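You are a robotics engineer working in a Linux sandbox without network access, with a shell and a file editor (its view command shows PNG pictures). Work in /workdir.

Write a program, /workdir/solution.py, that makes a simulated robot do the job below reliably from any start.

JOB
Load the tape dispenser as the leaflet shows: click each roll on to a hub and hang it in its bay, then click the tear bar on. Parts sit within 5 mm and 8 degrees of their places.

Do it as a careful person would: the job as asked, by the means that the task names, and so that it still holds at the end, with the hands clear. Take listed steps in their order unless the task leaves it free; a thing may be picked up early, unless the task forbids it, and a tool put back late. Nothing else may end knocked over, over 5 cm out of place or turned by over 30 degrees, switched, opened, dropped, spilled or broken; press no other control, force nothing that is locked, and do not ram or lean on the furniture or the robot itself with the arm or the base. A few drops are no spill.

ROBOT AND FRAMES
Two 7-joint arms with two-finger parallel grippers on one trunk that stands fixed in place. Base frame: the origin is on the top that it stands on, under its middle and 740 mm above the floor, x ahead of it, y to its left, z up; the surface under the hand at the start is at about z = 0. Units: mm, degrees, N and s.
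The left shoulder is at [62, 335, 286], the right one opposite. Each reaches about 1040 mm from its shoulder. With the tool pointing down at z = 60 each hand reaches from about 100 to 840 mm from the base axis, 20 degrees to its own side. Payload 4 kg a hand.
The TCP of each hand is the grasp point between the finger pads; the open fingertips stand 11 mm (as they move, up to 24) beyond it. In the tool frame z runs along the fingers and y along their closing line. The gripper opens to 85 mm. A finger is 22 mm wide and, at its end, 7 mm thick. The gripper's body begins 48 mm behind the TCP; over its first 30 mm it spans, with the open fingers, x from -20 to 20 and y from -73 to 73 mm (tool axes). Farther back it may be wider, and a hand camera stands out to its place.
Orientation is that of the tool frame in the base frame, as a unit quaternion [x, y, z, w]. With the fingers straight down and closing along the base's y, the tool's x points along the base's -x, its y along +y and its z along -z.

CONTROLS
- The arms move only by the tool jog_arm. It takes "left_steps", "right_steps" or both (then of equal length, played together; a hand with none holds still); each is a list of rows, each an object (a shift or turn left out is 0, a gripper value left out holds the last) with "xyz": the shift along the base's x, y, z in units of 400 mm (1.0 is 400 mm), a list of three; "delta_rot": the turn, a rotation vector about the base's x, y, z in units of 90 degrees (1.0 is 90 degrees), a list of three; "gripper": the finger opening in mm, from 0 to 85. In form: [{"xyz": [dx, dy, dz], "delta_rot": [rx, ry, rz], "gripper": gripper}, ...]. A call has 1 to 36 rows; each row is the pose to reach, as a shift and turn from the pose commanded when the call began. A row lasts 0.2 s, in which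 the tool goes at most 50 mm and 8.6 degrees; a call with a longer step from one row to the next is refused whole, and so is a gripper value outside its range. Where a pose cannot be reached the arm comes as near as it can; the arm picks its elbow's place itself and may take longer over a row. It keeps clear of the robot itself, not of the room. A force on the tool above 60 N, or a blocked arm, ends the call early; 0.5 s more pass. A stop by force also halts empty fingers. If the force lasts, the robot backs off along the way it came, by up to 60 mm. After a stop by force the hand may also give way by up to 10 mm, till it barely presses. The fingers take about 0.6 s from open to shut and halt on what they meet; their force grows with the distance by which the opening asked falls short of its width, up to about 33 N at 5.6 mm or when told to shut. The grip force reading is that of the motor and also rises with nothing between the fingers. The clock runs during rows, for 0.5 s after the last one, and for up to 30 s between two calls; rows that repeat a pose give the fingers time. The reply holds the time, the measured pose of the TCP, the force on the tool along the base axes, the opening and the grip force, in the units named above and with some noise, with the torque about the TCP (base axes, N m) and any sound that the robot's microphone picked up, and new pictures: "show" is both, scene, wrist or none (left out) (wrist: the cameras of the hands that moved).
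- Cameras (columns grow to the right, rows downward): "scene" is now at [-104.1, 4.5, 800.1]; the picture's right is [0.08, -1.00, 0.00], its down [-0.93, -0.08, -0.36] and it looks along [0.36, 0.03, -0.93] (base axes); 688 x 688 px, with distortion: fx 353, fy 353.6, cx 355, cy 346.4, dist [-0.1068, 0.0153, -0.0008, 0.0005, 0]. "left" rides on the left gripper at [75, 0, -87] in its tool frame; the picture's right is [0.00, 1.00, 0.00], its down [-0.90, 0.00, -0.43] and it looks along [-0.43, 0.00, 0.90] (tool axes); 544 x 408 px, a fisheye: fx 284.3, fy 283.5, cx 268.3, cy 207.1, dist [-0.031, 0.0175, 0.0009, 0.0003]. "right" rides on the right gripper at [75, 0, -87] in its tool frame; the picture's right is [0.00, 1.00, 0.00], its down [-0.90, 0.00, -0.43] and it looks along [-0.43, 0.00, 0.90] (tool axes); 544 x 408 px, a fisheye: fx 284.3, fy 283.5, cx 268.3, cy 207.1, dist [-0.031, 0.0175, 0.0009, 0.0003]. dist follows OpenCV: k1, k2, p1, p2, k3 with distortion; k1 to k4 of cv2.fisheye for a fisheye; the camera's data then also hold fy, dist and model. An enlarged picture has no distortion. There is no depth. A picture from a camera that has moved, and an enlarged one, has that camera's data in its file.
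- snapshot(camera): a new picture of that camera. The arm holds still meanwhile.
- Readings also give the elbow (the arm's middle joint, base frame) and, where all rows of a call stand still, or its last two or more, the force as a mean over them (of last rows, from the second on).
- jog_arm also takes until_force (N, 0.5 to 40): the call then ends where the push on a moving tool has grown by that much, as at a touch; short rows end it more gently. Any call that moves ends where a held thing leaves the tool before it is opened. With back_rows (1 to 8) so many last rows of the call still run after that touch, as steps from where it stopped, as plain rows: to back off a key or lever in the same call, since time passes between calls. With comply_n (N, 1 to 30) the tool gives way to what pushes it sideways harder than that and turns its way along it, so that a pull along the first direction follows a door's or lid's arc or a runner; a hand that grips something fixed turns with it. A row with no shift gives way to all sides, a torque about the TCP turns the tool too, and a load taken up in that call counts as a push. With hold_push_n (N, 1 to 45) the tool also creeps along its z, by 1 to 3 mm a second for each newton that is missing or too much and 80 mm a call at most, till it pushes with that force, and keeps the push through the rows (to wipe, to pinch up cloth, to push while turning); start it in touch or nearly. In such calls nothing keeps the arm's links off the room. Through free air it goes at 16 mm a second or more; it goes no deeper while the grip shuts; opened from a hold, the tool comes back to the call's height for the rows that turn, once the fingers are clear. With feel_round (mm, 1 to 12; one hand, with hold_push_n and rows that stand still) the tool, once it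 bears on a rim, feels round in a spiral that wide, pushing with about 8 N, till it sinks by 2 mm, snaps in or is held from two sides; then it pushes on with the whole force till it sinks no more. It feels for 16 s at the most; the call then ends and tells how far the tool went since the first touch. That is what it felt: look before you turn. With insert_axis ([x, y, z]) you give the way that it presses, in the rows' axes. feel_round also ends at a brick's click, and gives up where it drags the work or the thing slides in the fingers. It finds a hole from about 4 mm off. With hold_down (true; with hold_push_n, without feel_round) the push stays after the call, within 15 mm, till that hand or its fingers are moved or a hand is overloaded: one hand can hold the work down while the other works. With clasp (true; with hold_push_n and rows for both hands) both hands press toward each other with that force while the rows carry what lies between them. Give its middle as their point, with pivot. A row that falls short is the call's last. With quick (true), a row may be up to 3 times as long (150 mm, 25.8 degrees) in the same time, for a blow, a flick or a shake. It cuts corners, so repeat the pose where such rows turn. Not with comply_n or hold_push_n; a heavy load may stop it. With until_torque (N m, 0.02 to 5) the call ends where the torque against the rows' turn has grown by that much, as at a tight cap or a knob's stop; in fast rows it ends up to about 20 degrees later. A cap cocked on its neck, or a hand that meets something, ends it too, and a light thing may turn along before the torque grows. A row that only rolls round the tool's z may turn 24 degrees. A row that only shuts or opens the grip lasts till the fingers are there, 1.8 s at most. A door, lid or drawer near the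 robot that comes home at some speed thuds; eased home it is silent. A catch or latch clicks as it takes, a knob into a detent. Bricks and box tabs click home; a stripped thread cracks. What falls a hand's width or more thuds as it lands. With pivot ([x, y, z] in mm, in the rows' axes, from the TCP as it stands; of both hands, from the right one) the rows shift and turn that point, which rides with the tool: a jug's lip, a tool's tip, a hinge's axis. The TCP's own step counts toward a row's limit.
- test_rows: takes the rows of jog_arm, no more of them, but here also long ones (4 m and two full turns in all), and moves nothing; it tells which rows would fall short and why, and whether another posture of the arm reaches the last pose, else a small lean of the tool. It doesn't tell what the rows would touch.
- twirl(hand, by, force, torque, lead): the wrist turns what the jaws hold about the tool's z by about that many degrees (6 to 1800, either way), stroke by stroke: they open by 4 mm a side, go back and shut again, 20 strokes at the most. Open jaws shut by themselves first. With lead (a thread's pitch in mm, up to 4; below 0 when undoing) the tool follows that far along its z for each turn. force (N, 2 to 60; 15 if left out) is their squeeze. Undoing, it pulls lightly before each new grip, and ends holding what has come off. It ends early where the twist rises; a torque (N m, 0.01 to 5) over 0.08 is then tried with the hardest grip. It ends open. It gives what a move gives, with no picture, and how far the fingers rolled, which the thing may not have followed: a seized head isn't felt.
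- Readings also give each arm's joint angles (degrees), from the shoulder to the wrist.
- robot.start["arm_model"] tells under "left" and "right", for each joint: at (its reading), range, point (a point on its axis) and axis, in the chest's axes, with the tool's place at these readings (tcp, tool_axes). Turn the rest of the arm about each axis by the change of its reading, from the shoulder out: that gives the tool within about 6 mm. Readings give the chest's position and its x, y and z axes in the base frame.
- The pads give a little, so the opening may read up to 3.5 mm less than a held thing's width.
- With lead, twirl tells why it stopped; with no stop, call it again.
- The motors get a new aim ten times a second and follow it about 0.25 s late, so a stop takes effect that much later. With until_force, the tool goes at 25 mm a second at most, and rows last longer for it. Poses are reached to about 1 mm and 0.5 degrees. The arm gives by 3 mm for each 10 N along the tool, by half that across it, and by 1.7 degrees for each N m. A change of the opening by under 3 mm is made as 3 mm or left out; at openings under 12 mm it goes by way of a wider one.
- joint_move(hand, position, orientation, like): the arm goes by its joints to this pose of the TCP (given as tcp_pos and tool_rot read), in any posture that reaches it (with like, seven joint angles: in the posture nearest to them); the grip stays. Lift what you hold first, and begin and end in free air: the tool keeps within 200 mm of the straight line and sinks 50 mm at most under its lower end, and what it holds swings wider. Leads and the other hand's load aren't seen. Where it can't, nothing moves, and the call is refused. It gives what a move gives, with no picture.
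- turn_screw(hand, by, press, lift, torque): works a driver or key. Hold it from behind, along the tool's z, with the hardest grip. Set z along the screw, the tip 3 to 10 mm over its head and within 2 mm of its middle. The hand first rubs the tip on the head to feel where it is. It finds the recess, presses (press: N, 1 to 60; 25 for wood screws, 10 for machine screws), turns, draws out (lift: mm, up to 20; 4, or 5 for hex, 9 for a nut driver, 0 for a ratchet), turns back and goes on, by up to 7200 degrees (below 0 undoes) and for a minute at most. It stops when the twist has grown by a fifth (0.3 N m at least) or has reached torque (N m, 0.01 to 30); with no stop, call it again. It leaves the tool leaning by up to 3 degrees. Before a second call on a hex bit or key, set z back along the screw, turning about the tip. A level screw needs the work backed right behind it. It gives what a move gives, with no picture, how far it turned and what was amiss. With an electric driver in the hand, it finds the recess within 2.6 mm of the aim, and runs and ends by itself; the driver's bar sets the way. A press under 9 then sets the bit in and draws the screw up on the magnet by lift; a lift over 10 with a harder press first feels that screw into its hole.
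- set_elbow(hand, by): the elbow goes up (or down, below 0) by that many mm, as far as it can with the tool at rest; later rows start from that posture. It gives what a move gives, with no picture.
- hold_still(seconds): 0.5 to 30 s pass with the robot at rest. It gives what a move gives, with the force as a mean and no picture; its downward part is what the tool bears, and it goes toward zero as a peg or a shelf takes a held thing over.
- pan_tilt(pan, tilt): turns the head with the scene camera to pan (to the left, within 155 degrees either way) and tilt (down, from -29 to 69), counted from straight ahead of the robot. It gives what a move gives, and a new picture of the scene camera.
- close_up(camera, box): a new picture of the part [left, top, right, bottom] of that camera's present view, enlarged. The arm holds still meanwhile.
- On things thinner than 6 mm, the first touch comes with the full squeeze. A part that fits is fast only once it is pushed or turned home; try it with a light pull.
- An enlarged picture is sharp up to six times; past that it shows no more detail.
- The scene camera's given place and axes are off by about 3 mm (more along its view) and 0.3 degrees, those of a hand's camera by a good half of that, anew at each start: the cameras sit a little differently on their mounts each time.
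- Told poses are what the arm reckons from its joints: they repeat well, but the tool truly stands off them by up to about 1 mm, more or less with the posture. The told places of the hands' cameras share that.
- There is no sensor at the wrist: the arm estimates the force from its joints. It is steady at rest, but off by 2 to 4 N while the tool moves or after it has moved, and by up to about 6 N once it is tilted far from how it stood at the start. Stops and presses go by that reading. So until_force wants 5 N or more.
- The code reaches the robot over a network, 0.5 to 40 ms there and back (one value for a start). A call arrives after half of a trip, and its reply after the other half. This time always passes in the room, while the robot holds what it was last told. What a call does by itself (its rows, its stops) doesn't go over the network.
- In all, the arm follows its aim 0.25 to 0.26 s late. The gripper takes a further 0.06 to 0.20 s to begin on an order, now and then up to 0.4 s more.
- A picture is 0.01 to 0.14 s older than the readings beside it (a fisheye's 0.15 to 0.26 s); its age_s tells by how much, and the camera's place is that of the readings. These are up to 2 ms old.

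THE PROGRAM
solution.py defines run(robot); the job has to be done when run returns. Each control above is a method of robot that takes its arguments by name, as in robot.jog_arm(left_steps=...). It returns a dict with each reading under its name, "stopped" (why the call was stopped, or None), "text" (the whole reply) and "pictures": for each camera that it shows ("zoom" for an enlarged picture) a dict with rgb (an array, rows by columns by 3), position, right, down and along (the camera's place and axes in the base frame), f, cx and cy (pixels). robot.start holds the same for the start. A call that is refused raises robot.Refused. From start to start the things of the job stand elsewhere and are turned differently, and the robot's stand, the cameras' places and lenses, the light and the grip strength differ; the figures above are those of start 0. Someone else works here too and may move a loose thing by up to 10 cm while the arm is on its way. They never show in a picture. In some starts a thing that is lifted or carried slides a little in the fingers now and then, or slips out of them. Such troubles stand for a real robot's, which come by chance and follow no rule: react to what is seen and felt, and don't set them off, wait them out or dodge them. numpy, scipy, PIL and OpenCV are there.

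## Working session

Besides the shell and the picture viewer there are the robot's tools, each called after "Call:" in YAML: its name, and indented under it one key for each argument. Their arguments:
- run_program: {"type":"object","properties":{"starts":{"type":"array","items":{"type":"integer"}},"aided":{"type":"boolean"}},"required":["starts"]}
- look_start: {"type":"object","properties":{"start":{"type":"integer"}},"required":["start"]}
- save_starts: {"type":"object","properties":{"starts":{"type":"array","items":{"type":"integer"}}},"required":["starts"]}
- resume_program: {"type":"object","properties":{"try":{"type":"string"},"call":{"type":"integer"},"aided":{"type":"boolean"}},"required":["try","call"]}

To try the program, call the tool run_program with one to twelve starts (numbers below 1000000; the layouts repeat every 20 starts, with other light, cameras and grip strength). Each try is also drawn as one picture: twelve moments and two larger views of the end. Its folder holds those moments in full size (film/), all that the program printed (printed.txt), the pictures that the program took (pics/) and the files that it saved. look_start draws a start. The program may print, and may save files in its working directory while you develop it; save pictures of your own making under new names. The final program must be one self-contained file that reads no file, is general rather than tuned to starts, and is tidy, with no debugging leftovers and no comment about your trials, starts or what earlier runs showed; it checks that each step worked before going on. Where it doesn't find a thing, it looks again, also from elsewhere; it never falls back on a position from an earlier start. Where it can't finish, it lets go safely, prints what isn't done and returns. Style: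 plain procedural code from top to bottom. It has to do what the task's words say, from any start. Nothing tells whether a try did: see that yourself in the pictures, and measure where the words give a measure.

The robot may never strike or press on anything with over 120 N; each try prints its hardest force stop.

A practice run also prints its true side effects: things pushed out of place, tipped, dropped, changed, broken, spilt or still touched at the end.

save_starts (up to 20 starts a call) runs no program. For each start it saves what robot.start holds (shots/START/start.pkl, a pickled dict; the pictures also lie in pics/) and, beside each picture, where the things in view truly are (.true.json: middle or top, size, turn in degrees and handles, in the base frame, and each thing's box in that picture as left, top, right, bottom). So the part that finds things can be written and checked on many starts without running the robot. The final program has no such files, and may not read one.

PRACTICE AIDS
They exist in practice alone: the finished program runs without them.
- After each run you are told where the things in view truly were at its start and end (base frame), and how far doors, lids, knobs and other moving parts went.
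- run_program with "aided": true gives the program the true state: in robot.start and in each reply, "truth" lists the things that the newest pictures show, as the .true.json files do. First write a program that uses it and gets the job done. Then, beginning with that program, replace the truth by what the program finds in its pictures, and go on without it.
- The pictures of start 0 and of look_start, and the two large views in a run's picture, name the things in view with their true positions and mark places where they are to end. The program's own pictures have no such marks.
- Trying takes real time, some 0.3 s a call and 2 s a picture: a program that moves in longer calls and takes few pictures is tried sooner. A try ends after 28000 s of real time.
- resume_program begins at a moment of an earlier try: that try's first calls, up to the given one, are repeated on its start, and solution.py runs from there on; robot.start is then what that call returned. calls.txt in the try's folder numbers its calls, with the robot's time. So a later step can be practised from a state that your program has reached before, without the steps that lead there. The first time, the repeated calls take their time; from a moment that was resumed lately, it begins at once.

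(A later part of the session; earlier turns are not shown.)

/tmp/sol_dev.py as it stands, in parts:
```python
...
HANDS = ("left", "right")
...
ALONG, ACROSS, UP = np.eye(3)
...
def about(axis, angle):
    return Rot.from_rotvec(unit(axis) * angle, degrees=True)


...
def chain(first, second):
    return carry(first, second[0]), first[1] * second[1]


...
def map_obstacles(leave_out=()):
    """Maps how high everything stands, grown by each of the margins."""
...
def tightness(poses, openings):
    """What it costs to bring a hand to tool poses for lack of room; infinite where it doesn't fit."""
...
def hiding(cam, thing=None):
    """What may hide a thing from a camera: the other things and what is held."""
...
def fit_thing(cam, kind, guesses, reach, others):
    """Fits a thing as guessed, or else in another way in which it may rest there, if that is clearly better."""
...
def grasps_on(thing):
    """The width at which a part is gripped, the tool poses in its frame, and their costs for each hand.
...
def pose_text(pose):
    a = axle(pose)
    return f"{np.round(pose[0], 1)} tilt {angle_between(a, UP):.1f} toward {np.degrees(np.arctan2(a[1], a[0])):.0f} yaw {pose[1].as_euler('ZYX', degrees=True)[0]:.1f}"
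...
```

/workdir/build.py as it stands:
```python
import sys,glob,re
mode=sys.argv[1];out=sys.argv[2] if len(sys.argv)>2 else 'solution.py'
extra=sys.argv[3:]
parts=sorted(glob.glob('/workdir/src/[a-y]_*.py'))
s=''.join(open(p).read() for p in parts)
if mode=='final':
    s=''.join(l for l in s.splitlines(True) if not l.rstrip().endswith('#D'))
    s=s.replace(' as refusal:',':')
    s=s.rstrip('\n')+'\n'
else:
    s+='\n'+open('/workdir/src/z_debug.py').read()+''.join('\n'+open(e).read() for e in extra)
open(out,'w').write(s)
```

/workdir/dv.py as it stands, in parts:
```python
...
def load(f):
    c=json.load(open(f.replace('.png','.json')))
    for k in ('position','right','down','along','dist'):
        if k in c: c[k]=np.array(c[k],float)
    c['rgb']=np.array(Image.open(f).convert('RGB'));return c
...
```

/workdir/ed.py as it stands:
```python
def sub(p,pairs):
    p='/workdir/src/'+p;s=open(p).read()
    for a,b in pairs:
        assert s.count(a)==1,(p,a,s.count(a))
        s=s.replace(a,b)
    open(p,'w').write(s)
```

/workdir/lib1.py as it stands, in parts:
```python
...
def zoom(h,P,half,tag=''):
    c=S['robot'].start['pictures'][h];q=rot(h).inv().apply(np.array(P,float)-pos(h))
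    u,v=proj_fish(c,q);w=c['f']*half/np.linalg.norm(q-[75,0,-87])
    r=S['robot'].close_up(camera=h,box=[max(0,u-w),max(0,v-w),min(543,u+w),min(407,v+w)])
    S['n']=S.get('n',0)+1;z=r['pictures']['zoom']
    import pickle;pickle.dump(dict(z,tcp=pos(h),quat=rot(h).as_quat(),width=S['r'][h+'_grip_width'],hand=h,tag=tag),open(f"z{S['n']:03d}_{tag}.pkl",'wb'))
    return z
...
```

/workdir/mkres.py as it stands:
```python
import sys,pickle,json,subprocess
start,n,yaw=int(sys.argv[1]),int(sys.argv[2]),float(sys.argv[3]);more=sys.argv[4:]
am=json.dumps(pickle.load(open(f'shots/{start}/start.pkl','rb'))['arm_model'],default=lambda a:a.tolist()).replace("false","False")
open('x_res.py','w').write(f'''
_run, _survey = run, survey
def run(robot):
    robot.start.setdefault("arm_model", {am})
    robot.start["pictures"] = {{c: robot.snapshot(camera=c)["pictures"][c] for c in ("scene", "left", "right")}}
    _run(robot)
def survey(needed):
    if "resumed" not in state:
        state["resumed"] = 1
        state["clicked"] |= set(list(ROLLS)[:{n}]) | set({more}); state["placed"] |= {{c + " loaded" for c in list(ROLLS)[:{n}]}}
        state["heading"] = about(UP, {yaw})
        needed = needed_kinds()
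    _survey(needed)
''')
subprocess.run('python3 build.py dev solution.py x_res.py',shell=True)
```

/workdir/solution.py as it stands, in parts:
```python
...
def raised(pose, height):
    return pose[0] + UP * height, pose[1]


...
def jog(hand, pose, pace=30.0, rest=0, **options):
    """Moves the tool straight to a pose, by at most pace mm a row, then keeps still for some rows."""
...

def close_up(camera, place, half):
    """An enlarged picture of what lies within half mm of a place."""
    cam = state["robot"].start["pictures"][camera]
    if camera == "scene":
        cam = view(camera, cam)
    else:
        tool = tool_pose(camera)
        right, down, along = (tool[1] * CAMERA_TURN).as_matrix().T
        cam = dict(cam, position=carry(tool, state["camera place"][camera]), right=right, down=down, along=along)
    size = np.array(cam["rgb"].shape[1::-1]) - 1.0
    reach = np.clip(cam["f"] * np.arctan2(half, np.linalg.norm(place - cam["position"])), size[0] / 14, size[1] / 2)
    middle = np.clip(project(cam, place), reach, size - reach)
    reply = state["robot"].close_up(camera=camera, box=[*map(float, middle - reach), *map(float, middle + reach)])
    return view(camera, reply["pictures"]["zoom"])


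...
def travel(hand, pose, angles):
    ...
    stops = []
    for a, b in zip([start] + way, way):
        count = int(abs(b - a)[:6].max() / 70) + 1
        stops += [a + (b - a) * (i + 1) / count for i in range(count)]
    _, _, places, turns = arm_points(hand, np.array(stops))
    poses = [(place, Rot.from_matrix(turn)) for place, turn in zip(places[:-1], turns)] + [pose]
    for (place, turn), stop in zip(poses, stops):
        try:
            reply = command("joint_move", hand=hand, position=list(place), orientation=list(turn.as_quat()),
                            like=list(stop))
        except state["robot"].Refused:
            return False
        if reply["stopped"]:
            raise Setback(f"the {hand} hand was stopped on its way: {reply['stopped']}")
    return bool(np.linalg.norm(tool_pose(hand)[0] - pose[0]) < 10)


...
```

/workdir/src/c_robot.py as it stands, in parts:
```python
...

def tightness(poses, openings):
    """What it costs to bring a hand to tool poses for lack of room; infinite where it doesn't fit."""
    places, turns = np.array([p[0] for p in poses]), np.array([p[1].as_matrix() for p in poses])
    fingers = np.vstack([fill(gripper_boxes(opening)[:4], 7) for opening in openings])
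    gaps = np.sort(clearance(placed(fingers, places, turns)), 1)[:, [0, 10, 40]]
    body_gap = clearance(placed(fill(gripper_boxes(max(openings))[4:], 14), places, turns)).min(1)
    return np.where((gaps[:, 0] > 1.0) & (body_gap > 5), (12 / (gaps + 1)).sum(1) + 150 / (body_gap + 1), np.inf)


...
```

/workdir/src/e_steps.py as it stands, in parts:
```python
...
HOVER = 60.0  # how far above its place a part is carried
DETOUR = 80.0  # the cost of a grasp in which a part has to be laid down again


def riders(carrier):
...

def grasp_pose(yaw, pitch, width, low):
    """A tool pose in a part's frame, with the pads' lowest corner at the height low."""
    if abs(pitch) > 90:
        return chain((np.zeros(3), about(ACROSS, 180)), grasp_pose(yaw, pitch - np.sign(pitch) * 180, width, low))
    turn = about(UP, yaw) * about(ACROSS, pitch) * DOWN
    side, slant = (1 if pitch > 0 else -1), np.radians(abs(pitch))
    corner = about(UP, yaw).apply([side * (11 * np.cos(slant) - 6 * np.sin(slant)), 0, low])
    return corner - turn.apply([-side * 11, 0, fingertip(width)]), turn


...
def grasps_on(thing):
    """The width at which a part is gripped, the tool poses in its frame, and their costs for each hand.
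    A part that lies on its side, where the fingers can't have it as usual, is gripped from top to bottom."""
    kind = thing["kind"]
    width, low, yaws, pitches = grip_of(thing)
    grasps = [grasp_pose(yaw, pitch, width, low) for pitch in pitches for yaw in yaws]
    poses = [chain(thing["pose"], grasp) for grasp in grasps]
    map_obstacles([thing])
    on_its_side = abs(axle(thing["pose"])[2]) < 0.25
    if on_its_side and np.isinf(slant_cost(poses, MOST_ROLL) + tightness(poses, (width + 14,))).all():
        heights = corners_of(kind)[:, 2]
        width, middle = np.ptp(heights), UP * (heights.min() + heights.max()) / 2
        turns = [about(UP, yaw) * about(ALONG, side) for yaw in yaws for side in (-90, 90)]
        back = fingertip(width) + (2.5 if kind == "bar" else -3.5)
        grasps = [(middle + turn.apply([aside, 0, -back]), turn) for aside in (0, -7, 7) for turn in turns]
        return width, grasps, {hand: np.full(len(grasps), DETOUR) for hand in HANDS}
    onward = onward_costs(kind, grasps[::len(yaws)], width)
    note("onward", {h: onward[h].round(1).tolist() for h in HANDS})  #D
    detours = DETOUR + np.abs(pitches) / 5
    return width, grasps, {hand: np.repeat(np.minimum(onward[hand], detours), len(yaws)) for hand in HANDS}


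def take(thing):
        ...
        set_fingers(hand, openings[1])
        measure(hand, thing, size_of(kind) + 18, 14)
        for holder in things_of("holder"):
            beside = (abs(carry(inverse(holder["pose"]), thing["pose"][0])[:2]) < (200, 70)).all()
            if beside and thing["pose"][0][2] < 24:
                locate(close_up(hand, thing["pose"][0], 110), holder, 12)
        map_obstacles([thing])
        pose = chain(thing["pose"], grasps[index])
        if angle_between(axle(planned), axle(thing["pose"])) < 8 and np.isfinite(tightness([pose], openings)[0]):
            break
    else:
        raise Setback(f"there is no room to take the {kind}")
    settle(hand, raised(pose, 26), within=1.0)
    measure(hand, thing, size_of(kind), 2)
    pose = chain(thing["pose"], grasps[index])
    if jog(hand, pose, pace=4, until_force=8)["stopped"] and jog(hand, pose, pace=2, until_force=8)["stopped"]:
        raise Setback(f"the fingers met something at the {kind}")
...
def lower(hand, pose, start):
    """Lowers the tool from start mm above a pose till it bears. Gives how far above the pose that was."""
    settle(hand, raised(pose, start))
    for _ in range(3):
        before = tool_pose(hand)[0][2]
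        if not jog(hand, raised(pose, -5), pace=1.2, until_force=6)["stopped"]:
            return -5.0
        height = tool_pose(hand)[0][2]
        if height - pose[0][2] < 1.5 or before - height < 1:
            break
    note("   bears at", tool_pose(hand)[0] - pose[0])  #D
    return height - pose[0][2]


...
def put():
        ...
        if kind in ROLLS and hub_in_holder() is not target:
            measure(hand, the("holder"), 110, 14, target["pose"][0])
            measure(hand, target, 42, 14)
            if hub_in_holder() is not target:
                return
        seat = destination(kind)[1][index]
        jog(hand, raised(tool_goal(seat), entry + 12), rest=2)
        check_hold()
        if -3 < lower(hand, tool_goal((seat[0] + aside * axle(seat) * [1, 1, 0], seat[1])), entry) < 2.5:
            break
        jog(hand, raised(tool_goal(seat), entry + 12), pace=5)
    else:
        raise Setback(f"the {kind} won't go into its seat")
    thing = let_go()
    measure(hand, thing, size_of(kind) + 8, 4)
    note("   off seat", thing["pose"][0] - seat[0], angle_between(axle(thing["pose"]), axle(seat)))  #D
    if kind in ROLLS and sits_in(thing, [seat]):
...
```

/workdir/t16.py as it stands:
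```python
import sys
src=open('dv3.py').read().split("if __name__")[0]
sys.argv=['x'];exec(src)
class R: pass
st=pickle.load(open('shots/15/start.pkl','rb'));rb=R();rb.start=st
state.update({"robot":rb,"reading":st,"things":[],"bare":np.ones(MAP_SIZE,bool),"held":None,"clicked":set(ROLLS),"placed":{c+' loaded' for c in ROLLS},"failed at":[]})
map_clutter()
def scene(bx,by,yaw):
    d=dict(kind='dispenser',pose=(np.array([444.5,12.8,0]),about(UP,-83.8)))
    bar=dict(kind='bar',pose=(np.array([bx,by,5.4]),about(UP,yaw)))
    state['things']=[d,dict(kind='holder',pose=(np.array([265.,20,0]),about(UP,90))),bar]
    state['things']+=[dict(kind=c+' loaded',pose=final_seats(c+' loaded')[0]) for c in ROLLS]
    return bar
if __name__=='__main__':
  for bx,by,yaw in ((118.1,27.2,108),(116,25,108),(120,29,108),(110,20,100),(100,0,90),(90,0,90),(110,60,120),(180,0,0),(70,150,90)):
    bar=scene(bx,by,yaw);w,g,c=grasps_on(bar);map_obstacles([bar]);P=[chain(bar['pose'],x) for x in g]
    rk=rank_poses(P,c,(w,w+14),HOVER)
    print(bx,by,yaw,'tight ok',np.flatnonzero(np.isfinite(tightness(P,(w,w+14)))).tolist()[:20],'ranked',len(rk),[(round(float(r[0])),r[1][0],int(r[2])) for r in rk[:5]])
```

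```bash
cd /workdir && cp final_v2.py solution.py && md5sum solution.py && awk '/^STEP bar held None/{c++} c==1' runs/028_start75/log.txt | grep -v "jog_a\|joint" | cut -c1-170 | head; grep "^   bar\|^   holder" runs/028_start75/log.txt | head -2; ls runs/027_start75/pics | sed -n '262,290p' | tr '\n' ' '
```

```text
82cdc2e78b757233ead17a256c29f00d  solution.py
STEP bar held None
onward {'left': [4.3, 5.6, 5.3, 7.5, 7.0, 11.1, 9.3], 'right': [3.8, 5.1, 5.1, 6.7, 6.7, 9.3, 8.5]}
ranked 5 [(36.3, 'left', 13), (38.1, 'left', 10), (38.3, 'left', 10)] [ 51.  64. -49.  84.  25.  94. 146.]
SEE 13 locate bar [118.7  27.4   5.1] tilt 0.3 toward -65 yaw 108.0 share 0.87
SEE 14 locate bar [119.   27.7   4.5] tilt 0.1 toward -43 yaw 108.0 share 0.83
SEE 15 held bar [118.2  29.6  64.1] tilt 1.3 toward 117 yaw 108.0 share 0.89
   in hand [-6.7  -0.12 25.3 ] -> [-5.51 -0.14 26.85] [-0.13 -1.23 -0.14]
STEP bar held bar
ranked 5 [(9.9, 'left', 0), (10.2, 'left', 0), (14.1, 'left', 0)] [-25.  52. -60. 128.  -8.  -1.  78.]
no clear way left [ 50.1  64.3 -49.7  85.4  26.   92.7 145. ] [-25.36  52.13 -59.7  127.92  -7.92  -0.83  78.33]
   holder [266.2  16.    0.3] tilt 0.1 toward 61 yaw 90.5 
   bar [119.5  22.4   6.5] tilt 0.6 toward -70 yaw 108.6 
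529_zoom.png 535_zoom.json 535_zoom.png 541_zoom.json 541_zoom.png 543_zoom.json 543_zoom.png 551_zoom.json 551_zoom.png 557_zoom.json 557_zoom.png 564_zoom.json 564_zoom.png 572_zoom.json 572_zoom.png 579_zoom.json 579_zoom.png 583_scene.json 583_scene.png 584_zoom.json 584_zoom.png 585_zoom.json 585_zoom.png 586_zoom.json 586_zoom.png 587_zoom.json 587_zoom.png 588_zoom.json 588_zoom.png 
```

```bash
cd /workdir && cat > t17.py <<'E'
exec(open('t16.py').read().split("if __name__=='__main__'")[0])
n=0
for f in sorted(glob.glob('runs/027_start75/pics/*zoom.json')):
    if int(f.split('/')[-1][:3])<545: continue
    j=json.load(open(f));c={k:(np.array(v) if isinstance(v,list) else v) for k,v in j.items()}
    if c['position'][2]>400 or c['position'][0]>300: continue
    c['rgb']=np.array(Image.open(f[:-4]+'png').convert('RGB'));c['name']='left'
    axes=Rot.from_matrix(np.array([c['right'],c['down'],c['along']]).T)
    bar=scene(118.1,27.2,108)
    pose,share=fit_thing(c,'bar',[bar['pose']],14,hiding(c,bar))
    bar['pose']=pose;w,g,cs=grasps_on(scene(118.1,27.2,108));bar=scene(118.1,27.2,108);map_obstacles([bar])
    print(f[-13:],c['position'].round(),pose_text(pose),round(share,2),np.isfinite(tightness([chain(pose,x) for x in g],(w,w+14))).nonzero()[0])
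    n+=1
    if n>7:break
E
python3 t17.py
```

```text
557_zoom.json [126.   5. 202.] [117.9  31.9   4.1] tilt 0.8 toward 108 yaw 108.0 0.66 [11 12]
564_zoom.json [184.  66. 207.] [118.2  25.7   5.1] tilt 0.3 toward 110 yaw 108.0 0.8 [10 11 12 13]
572_zoom.json [124.   8. 202.] [118.3  31.4   4.1] tilt 0.6 toward 108 yaw 108.0 0.66 [11 12]
579_zoom.json [184.  66. 207.] [118.3  25.8   4.7] tilt 0.4 toward 110 yaw 108.0 0.81 [10 11 12 13]
598_zoom.json [125.   6. 202.] [118.1  32.    3.8] tilt 1.1 toward 108 yaw 108.0 0.66 []
605_zoom.json [184.  67. 207.] [118.3  25.9   4.9] tilt 0.4 toward 109 yaw 108.1 0.81 [10 11 12 13]
613_zoom.json [124.   8. 202.] [118.2  31.8   4. ] tilt 1.1 toward 108 yaw 108.0 0.66 []
620_zoom.json [184.  66. 207.] [118.5  25.5   5. ] tilt 0.3 toward 110 yaw 108.0 0.8 [10 11 12 13]
```

```bash
cd /workdir && cp -r src src_v3 && python3 - <<'E'
from ed import sub
sub('e_steps.py',[
('''def grasp_pose(yaw, pitch, width, low):
    """A tool pose in a part's frame, with the pads' lowest corner at the height low."""
''','''def grasp_pose(yaw, pitch, width, low, aside=0):
    """A tool pose in a part's frame, with the pads' lowest corner at the height low, some way aside of the middle."""
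'''),
('''    corner = about(UP, yaw).apply([side * (11 * np.cos(slant) - 6 * np.sin(slant)), 0, low])
''','''    corner = about(UP, yaw).apply([aside + side * (11 * np.cos(slant) - 6 * np.sin(slant)), 0, low])
'''),
('''    grasps = [grasp_pose(yaw, pitch, width, low) for pitch in pitches for yaw in yaws]
''','''    ways = [(pitch, aside) for aside in (BAR_GRIPS if kind == "bar" else [0]) for pitch in pitches]
    grasps = [grasp_pose(yaw, pitch, width, low, aside) for pitch, aside in ways for yaw in yaws]
'''),
('''    detours = DETOUR + np.abs(pitches) / 5
    return width, grasps, {hand: np.repeat(np.minimum(onward[hand], detours), len(yaws)) for hand in HANDS}
''','''    slants, asides = np.abs(ways).T
    costs = {hand: np.minimum(onward[hand] + asides / 5, DETOUR + (slants + asides) / 5) for hand in HANDS}
    return width, grasps, {hand: np.repeat(costs[hand], len(yaws)) for hand in HANDS}
'''),
('''DETOUR = 80.0  # the cost of a grasp in which a part has to be laid down again
''','''DETOUR = 80.0  # the cost of a grasp in which a part has to be laid down again
BAR_GRIPS = (0, -30, 30, -60, 60)  # how far from its middle the bar may be gripped where room is short
'''),
('''np.isfinite(tightness([pose], openings)[0]):''','''np.isfinite(tightness([pose], openings, 3)[0]):'''),
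])
sub('c_robot.py',[
('''def tightness(poses, openings):
''','''def tightness(poses, openings, body_room=5):
'''),
('''(body_gap > 5)''','''(body_gap > body_room)'''),
])
E
sed -i 's/(180,0,0),(70,150,90))/(180,0,0),(70,150,90),(350,-200,0),(85,20,80))/; s/int(r\[2\])) for r in rk\[:5\]/(lambda i:(BAR_GRIPS[i\/\/14],(0,-15,15,-30,30,-45,45)[i%14\/\/2]))(int(r[2]))) for r in rk[:4]/; s/.tolist()\[:20\]/.size/' t16.py; time python3 t16.py
```

```text
118.1 27.2 108 tight ok 30 ranked 49 [(32, 'l', (60, 15)), (33, 'l', (60, 15)), (34, 'l', (-60, -15)), (34, 'l', (30, 30))]
116 25 108 tight ok 30 ranked 51 [(32, 'l', (60, 15)), (32, 'l', (30, 30)), (33, 'l', (60, 15)), (34, 'l', (30, 30))]
120 29 108 tight ok 30 ranked 49 [(32, 'l', (60, 15)), (33, 'l', (60, 15)), (34, 'l', (30, 30)), (34, 'l', (-60, -15))]
110 20 100 tight ok 24 ranked 37 [(34, 'l', (60, 15)), (37, 'r', (-60, 0)), (37, 'l', (-60, -15)), (37, 'r', (-60, 0))]
100 0 90 tight ok 24 ranked 40 [(37, 'l', (60, 15)), (38, 'r', (-60, -15)), (39, 'r', (-60, -15)), (40, 'l', (-60, -15))]
90 0 90 tight ok 20 ranked 28 [(37, 'l', (60, 15)), (39, 'r', (-60, -15)), (39, 'r', (-60, -15)), (40, 'l', (-60, -15))]
110 60 120 tight ok 37 ranked 92 [(32, 'l', (30, 30)), (33, 'l', (30, 30)), (33, 'l', (0, 45)), (33, 'l', (0, 45))]
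180 0 0 tight ok 35 ranked 190 [(19, 'r', (0, 0)), (19, 'r', (0, 0)), (19, 'l', (0, 15)), (19, 'l', (0, 15))]
70 150 90 tight ok 24 ranked 43 [(21, 'r', (0, 15)), (25, 'r', (0, 15)), (25, 'r', (0, 0)), (26, 'r', (0, 0))]
350 -200 0 tight ok 70 ranked 273 [(20, 'l', (0, -15)), (20, 'l', (0, -15)), (20, 'l', (0, -15)), (21, 'r', (0, -15))]
85 20 80 tight ok 14 ranked 19 [(34, 'r', (-30, -15)), (34, 'r', (-30, -15)), (36, 'r', (30, 15)), (37, 'r', (30, 15))]
real	0m11.305s
user	0m11.421s
sys	0m0.056s
```

```bash
cd /workdir && python3 mkres.py 15 5 -83.8
```

```text
(no output)
```

Call:
resume_program:
  try: "runs/027_start75"
  call: 502

```text
start 75: the program ran to its end; ended at 771 s after 76 calls; force stops 0; side effects: none; picture: runs/029_start75/film.png
truly, at the start (base frame, mm): tape dispenser middle [445.0, 13.0, 27.0], turned -84.0 degrees; tape hub middle [298.0, 96.0, 26.0], turned 78.0 degrees; tape hub middle [132.0, -149.0, 19.0], turned -62.0 degrees; tape hub middle [255.0, -191.0, 19.0], turned 140.0 degrees; tape hub middle [332.0, -86.0, 19.0], turned -171.0 degrees; tape hub middle [196.0, 30.0, 19.0], turned 132.0 degrees; pink starry tape roll middle [337.0, -255.0, 10.0], turned 46.0 degrees; yellow starry tape roll middle [72.0, 188.0, 10.0], turned 13.0 degrees; green starry tape roll middle [357.0, 306.0, 10.0], turned 131.0 degrees; blue starry tape roll middle [414.0, -159.0, 10.0], turned -58.0 degrees; black starry tape roll middle [379.0, 203.0, 10.0], turned -103.0 degrees; copper tear bar middle [118.0, 28.0, 6.0], turned 108.0 degrees; tape leaflet middle [624.0, -19.0, 133.0], turned -90.0 degrees; figure one block middle [479.0, -415.0, 12.0], turned -100.0 degrees; type leaflet middle [624.0, -570.0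, 133.0], turned -90.0 degrees; letter e block middle [479.0, -352.0, 12.0], turned -92.0 degrees
truly, at the end (base frame, mm): tape dispenser middle [445.0, 13.0, 27.0], turned -84.0 degrees; tape hub middle [449.0, 99.0, 45.0], turned 6.0 degrees; tape hub middle [467.0, -69.0, 45.0], turned -174.0 degrees; tape hub middle [463.0, -27.0, 45.0], turned 6.0 degrees; tape hub middle [454.0, 56.0, 45.0], turned -174.0 degrees; tape hub middle [458.0, 15.0, 45.0], turned 6.0 degrees; pink starry tape roll middle [449.0, 98.0, 45.0], turned 6.0 degrees; yellow starry tape roll middle [454.0, 55.0, 45.0], turned 6.0 degrees; green starry tape roll middle [459.0, 14.0, 45.0], turned 6.0 degrees; blue starry tape roll middle [463.0, -28.0, 45.0], turned -174.0 degrees; black starry tape roll middle [468.0, -70.0, 45.0], turned 6.0 degrees; copper tear bar middle [405.0, 9.0, 40.0], turned -84.0 degrees; red tape gun middle [309.0, 551.0, 29.0], turned 10.0 degrees; letter j block middle [417.0, -415.0, 12.0], turned -90.0 degrees; letter r block middle [417.0, -352.0, 12.0], turned -90.0 degrees; letter n block middle [355.0, -415.0, 12.0], turned -88.0 degrees
truly, parts that move: brown carton right wall turns from 90 (shut) to 0 (open) degrees: 2 at the start, 2 to 2 on the way, 2 at the end
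The dispenser is loaded.
```

```bash
cd /workdir && grep "SEE.*locate\|SEE.*held\|in hand\|bears\|off seat\|ranked\|SETB\|snap" runs/029*/log.txt | cut -c1-150; python3 mkres.py 15 5 -83.8; echo 'BAR_GRIPS = (-60,)' >> solution.py
```

```text
ranked 66 [(31.7, 'left', 61), (32.1, 'left', 44), (32.3, 'left', 44)] [ 46.  48. -50. 100.  34.  66. 142.]
SEE 13 locate bar [118.7  27.8   5.6] tilt 1.2 toward 108 yaw 108.0 share 0.92
SEE 14 locate bar [118.9  27.4   6. ] tilt 0.5 toward 107 yaw 108.0 share 0.94
SEE 15 held bar [118.6  27.1  65.8] tilt 0.8 toward 108 yaw 108.0 share 0.72
   in hand [55.89  0.23 40.08] -> [55.4  -0.23 40.44] [-0.03 -0.15 -0.01]
ranked 5 [(5.4, 'left', 0), (6.0, 'left', 0), (6.4, 'left', 0)] [ 29.  25.   2. 117. -26.  32.  78.]
SEE 16 locate dispenser [445.   12.4   1.2] tilt 0.1 toward 125 yaw -83.8 share 0.77
SEE 17 held bar [405.8   8.9  67.1] tilt 0.9 toward 107 yaw -83.7 share 0.85
   in hand [55.4  -0.23 40.44] -> [55.53 -0.15 39.  ] [-0.    0.69  0.08]
   bears at [ 0.25 -0.3   2.05]
SEE 18 locate bar [406.1   8.2  40.8] tilt 0.5 toward 103 yaw -83.9 share 0.96
   off seat [ 0.19 -0.01  0.26] 0.43
ranked 11 [(3.3, 'left', 1), (3.7, 'left', 1), (4.0, 'left', 1)] [ 52.  35.  15.  98. -11.  49.  51.]
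SEE 19 locate bar [406.3   8.3  39.9] tilt 1.8 toward 98 yaw -84.0 share 0.97
   bears at [-0.02 -0.16  1.24]
    748.5 jog_a l [406.3, 8.0, 69.6] [96.0, -0.2, -0.1] F [-7.6, 6.8, 25.2] g 0.0 {'hold_push_n': 26}  heard: snap
SEE 20 locate bar [405.8   8.5  38.9] tilt 2.3 toward 98 yaw -83.9 share 0.95
```

Call:
resume_program:
  try: "runs/027_start75"
  call: 502

```text
start 75: the program ran to its end; ended at 772 s after 78 calls; force stops 0; side effects: none; picture: runs/030_start75/film.png
truly, at the start (base frame, mm): tape dispenser middle [445.0, 13.0, 27.0], turned -84.0 degrees; tape hub middle [298.0, 96.0, 26.0], turned 78.0 degrees; tape hub middle [132.0, -149.0, 19.0], turned -62.0 degrees; tape hub middle [255.0, -191.0, 19.0], turned 140.0 degrees; tape hub middle [332.0, -86.0, 19.0], turned -171.0 degrees; tape hub middle [196.0, 30.0, 19.0], turned 132.0 degrees; pink starry tape roll middle [337.0, -255.0, 10.0], turned 46.0 degrees; yellow starry tape roll middle [72.0, 188.0, 10.0], turned 13.0 degrees; green starry tape roll middle [357.0, 306.0, 10.0], turned 131.0 degrees; blue starry tape roll middle [414.0, -159.0, 10.0], turned -58.0 degrees; black starry tape roll middle [379.0, 203.0, 10.0], turned -103.0 degrees; copper tear bar middle [118.0, 28.0, 6.0], turned 108.0 degrees; tape leaflet middle [624.0, -19.0, 133.0], turned -90.0 degrees; figure one block middle [479.0, -415.0, 12.0], turned -100.0 degrees; type leaflet middle [624.0, -570.0, 133.0], turned -90.0 degrees; letter e block middle [479.0, -352.0, 12.0], turned -92.0 degrees
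truly, at the end (base frame, mm): tape dispenser middle [445.0, 13.0, 27.0], turned -84.0 degrees; tape hub middle [449.0, 99.0, 45.0], turned 6.0 degrees; tape hub middle [467.0, -69.0, 45.0], turned -174.0 degrees; tape hub middle [463.0, -27.0, 45.0], turned 6.0 degrees; tape hub middle [454.0, 56.0, 45.0], turned -174.0 degrees; tape hub middle [459.0, 15.0, 45.0], turned 6.0 degrees; pink starry tape roll middle [449.0, 98.0, 45.0], turned 6.0 degrees; yellow starry tape roll middle [454.0, 55.0, 45.0], turned 6.0 degrees; green starry tape roll middle [459.0, 14.0, 45.0], turned 6.0 degrees; blue starry tape roll middle [463.0, -28.0, 45.0], turned -174.0 degrees; black starry tape roll middle [468.0, -70.0, 45.0], turned 6.0 degrees; copper tear bar middle [405.0, 9.0, 40.0], turned 96.0 degrees; red tape gun middle [309.0, 551.0, 29.0], turned 10.0 degrees; letter j block middle [417.0, -415.0, 12.0], turned -90.0 degrees; letter r block middle [417.0, -352.0, 12.0], turned -90.0 degrees; letter n block middle [355.0, -415.0, 12.0], turned -88.0 degrees
truly, parts that move: brown carton right wall turns from 90 (shut) to 0 (open) degrees: 2 at the start, 2 to 2 on the way, 2 at the end
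The dispenser is loaded.
```

```bash
cd /workdir && grep "SEE.*locate\|SEE.*held\|in hand\|bears\|off seat\|ranked\|SETB\|snap" runs/030*/log.txt | cut -c1-150; cp final_v2.py solution.py
```

```text
ranked 22 [(32.0, 'left', 2), (32.2, 'left', 2), (32.6, 'left', 2)] [ 46.  48. -50. 100.  34.  66. -38.]
SEE 13 locate bar [119.5  27.3   5. ] tilt 0.4 toward 108 yaw 107.9 share 0.89
SEE 14 locate bar [119.3  27.4   5. ] tilt 0.3 toward 107 yaw 108.0 share 0.82
SEE 15 held bar [120.2  27.1  66.1] tilt 0.5 toward 120 yaw 108.1 share 0.75
   in hand [-56.26   0.33  39.23] -> [-56.77   0.18  38.68] [ 0.01 -0.11 -0.16]
ranked 6 [(5.0, 'left', 1), (5.2, 'left', 1), (5.5, 'left', 1)] [ 32.  55. -44.  70.  39.  84.   7.]
SEE 16 locate dispenser [445.8  12.8   0. ] tilt 0.0 toward 179 yaw -83.8 share 0.61
SEE 17 held bar [406.3   9.5  64. ] tilt 0.4 toward 9 yaw 95.8 share 0.93
   in hand [-56.77   0.18  38.68] -> [-56.97   0.1   39.45] [-0.03 -0.18  0.05]
   bears at [-0.35 -0.01  1.85]
SEE 18 locate bar [406.3   8.   41.2] tilt 0.3 toward 115 yaw 96.2 share 0.91
   off seat [-0.34 -0.48  1.73] 0.3
ranked 11 [(3.3, 'left', 0), (3.4, 'left', 0), (3.8, 'left', 0)] [ 14.  44. -49.  96.  39.  58.   8.]
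SEE 19 locate bar [406.5   8.1  42. ] tilt 0.7 toward 104 yaw 96.3 share 0.98
   bears at [-0.49 -0.29 -0.49]
    752.2 jog_a l [406.0, 8.0, 69.3] [96.0, 0.0, -0.2] F [-7.8, 8.7, 34.2] g 0.0 {'hold_push_n': 35}  heard: snap
SEE 20 locate bar [405.9   8.5  40.7] tilt 0.6 toward 105 yaw 96.1 share 0.97
```

```bash
cd /workdir && md5sum solution.py final_v2.py && for d in runs/025*; do awk '/^STEP bar held bar/{f=1} f&&/bears at/{print $NF; exit}' $d/log.txt; done | tr '\n' ' '; echo; for d in runs/025* runs/017*; do awk '/^STEP/{s=$0} s~/held .* loaded/&&/bears at/{printf "%s ", $NF}' $d/log.txt; done | tr -d ']' | tr ' ' '\n' | sort -g | awk '{a[NR]=$1} END{print a[1],a[2],a[int(NR/2)],a[NR-9],a[NR-8],a[NR-7],a[NR-6],a[NR-5],NR}'; grep -n "hold_still" runs/027_start70/calls.txt | cut -d: -f2 | tr '\n' ';'; awk '{print $1,$2,$4}' runs/027_start70/calls.txt | sed -n '495,560p' | tr '\n' ';' | sed 's/jog_arm/j/g; s/joint_move/JM/g; s/close_up/C/g'
```

```text
82cdc2e78b757233ead17a256c29f00d  solution.py
82cdc2e78b757233ead17a256c29f00d  final_v2.py
1.31] 1.69] 2.19] 1.38] 1.15] 1.13] 1.31] 1.38] 1.21] 1.17] 
  -0.41 0.22 0.25 0.29 0.36 0.39 107
3 16.9 s hold_still;359 516.9 s hold_still;554 811.2 s hold_still;638 929.9 s hold_still;495 713.3 test_rows;496 715.2 j;497 715.2 C;498 716.7 j;499 717.9 j;500 719.0 j;501 721.5 j;502 723.8 j;503 725.1 j;504 726.5 j;505 726.5 C;506 729.4 JM;507 731.4 JM;508 733.3 JM;509 733.3 test_rows;510 734.5 j;511 734.5 C;512 736.1 j;513 736.1 C;514 738.2 j;515 739.4 j;516 740.5 j;517 742.1 j;518 743.5 j;519 744.8 j;520 744.9 C;521 746.9 JM;522 749.0 JM;523 752.2 JM;524 752.2 test_rows;525 753.8 j;526 753.8 C;527 755.7 j;528 755.8 C;529 757.0 j;530 758.1 j;531 759.3 j;532 766.8 j;533 769.5 j;534 771.3 j;535 771.3 C;536 773.1 j;537 773.2 C;538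 774.4 j;539 775.5 j;540 776.7 j;541 784.2 j;542 786.9 j;543 788.7 j;544 788.7 C;545 790.5 j;546 790.6 C;547 791.8 j;548 792.9 j;549 794.1 j;550 801.8 j;551 804.4 j;552 805.6 j;553 810.2 JM;554 811.2 hold_still;555 811.3 snapshot;556 813.8 C;557 817.6 C;558 820.0 C;559 820.3 C;560 820.5 C;
```

```bash
cd /workdir && cat > t18.py <<'E'
exec(open('t16.py').read().split("if __name__=='__main__'")[0])
out=[]
for f in sorted(glob.glob('runs/027_start70/pics/*zoom.json')):
    j=json.load(open(f))
    if 'time_s' in j and 750<j['time_s']<795: out.append(f)
print(list(j.keys()),out)
fs=sorted(glob.glob('runs/027_start70/pics/*.png'))
print([f.split('/')[-1][:-4] for f in fs if 535<int(f.split('/')[-1][:3])<620])
E
python3 t18.py; python3 mkres.py 10 4 -91 black
```

```text
['position', 'right', 'down', 'along', 'f', 'cx', 'cy', 'age_s'] []
['541_zoom', '547_zoom', '555_zoom', '561_zoom', '563_zoom', '570_zoom', '577_zoom', '579_zoom', '586_zoom', '588_zoom', '595_zoom', '597_zoom', '607_scene', '608_zoom', '609_zoom', '610_zoom', '611_zoom', '612_zoom', '613_zoom', '614_zoom', '615_left', '619_zoom']
```

Call:
resume_program:
  try: "runs/027_start70"
  call: 505

```text
start 70: the program ran to its end; ended at 864 s after 105 calls; force stops 0; side effects: none; picture: runs/031_start70/film.png
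truly, at the start (base frame, mm): tape dispenser middle [412.0, 320.0, 27.0], turned -91.0 degrees; tape hub middle [142.0, 415.0, 19.0], turned 18.0 degrees; tape hub middle [231.0, 555.0, 19.0], turned 158.0 degrees; tape hub middle [311.0, 509.0, 19.0], turned 48.0 degrees; tape hub middle [203.0, 52.0, 19.0], turned -61.0 degrees; tape hub middle [224.0, 352.0, 18.0], turned 100.0 degrees; pink starry tape roll middle [397.0, 136.0, 10.0], turned -62.0 degrees; yellow starry tape roll middle [135.0, 583.0, 10.0], turned 75.0 degrees; green starry tape roll middle [386.0, 642.0, 10.0], turned -110.0 degrees; blue starry tape roll middle [163.0, 230.0, 10.0], turned 93.0 degrees; black starry tape roll middle [382.0, 523.0, 10.0], turned 169.0 degrees; copper tear bar middle [419.0, 52.0, 6.0], turned 4.0 degrees; tape leaflet middle [588.0, 351.0, 133.0], turned -88.0 degrees; red line lock middle [355.0, -52.0, 10.0], turned -90.0 degrees; letter r block middle [417.0, -52.0, 12.0], turned -90.0 degrees; red line lock middle [293.0, -52.0, 10.0], turned -90.0 degrees
truly, at the end (base frame, mm): tape dispenser middle [412.0, 320.0, 27.0], turned -91.0 degrees; tape hub middle [426.0, 277.0, 45.0], turned 179.0 degrees; tape hub middle [425.0, 236.0, 45.0], turned 179.0 degrees; tape hub middle [427.0, 362.0, 45.0], turned 179.0 degrees; tape hub middle [426.0, 320.0, 45.0], turned 179.0 degrees; tape hub middle [427.0, 402.0, 45.0], turned 179.0 degrees; pink starry tape roll middle [427.0, 401.0, 45.0], turned -1.0 degrees; yellow starry tape roll middle [427.0, 361.0, 45.0], turned 179.0 degrees; green starry tape roll middle [426.0, 319.0, 45.0], turned 179.0 degrees; blue starry tape roll middle [426.0, 276.0, 45.0], turned -1.0 degrees; black starry tape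 roll middle [425.0, 235.0, 45.0], turned 179.0 degrees; copper tear bar middle [372.0, 320.0, 40.0], turned 89.0 degrees; type leaflet middle [624.0, -270.0, 133.0], turned -90.0 degrees; iron type frame middle [375.0, -270.0, 9.0], turned -90.0 degrees; red tape gun middle [309.0, 851.0, 29.0], turned 10.0 degrees; letter o block middle [235.0, -210.0, 12.0], turned -85.0 degrees
The dispenser is loaded.
```

```bash
cd /workdir && cp final_v2.py solution.py; awk '/^STEP black held black loaded/{f=1} /^STEP bar/{f=0} f' runs/031*/log.txt | grep -v "joint" | cut -c1-165 | head -22
```

```text
STEP black held black loaded
ranked 18 [(14.3, 'right', 36), (14.5, 'right', 36), (15.4, 'right', 36)] [  9.  59. -54.  99.  39.   5.  20.]
    774.2 jog_a r [424.3, 163.6, 137.1] [-89.8, 49.9, 0.8] F [0.5, 0.5, -3.2] g 48.8   
SEE 16 locate dispenser [410.4 318.7   0.3] tilt 0.1 toward 40 yaw -90.8 share 0.81
    776.1 jog_a r [423.5, 216.9, 103.7] [-90.8, 50.4, -0.2] F [1.3, 1.5, -3.1] g 48.8   
SEE 17 held black loaded [423.7 233.6  93.8] tilt 90.1 toward -91 yaw -12.3 share 0.9
   in hand [ 3.    0.   19.22] -> [ 3.01  0.01 19.19] [-0.    0.01  0.  ]
    777.4 jog_a r [424.3, 216.5, 92.2] [-90.6, 50.1, -0.0] F [1.8, 0.1, -2.0] g 48.8   
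    778.5 jog_a r [422.8, 216.8, 92.1] [-90.6, 50.1, -0.0] F [2.2, 0.6, -2.5] g 48.8   
    779.7 jog_a r [424.2, 216.4, 91.9] [-90.1, 50.4, 0.6] F [1.2, 1.2, -2.5] g 48.8   
    787.4 jog_a r [423.9, 217.8, 54.2] [-90.5, 50.2, 0.1] F [1.3, 0.4, -1.9] g 48.8 {'until_force': 6} stopped in row 35 (right hand): the force on the tool changed 
   bears at [ 0.21  0.97 -0.89]
    788.4 jog_a r [423.9, 217.8, 54.0] [-90.5, 50.2, 0.1] F [1.3, 0.6, -2.3] g 60.0   
    790.5 jog_a r [424.0, 217.3, 104.3] [-90.5, 50.2, 0.1] F [0.8, 0.6, -2.1] g 60.0   
SEE 18 locate black loaded [424.1 234.4  44.5] tilt 90.2 toward -91 yaw -66.2 share 0.88
   off seat [ 0.24  0.9  -0.62] 0.27
```

```bash
cd /workdir && python3 - <<'E'
from ed import sub
sub('e_steps.py',[
('''        if not jog(hand, raised(pose, -5), pace=1.2, until_force=6)["stopped"]:
            return -5.0
''','''        if not jog(hand, raised(pose, -8), pace=1.2, until_force=6)["stopped"]:
            return -8.0
'''),
('''seat[1])), entry) < 2.5:''','''seat[1])), entry) < 3.5:'''),
])
E
python3 build.py final solution.py && python3 -c "import solution" && awk 'length>120{print FILENAME": "FNR}' solution.py; grep -n "open(\|pickle\|note(\|mark(\|_run\b" solution.py; cp solution.py final_v3.py; md5sum solution.py; diff final_v2.py final_v3.py | grep -c '^>'
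```

```text
solution.py: 698
cf930229fd9bec3396c33738ba23b224  solution.py
15
```

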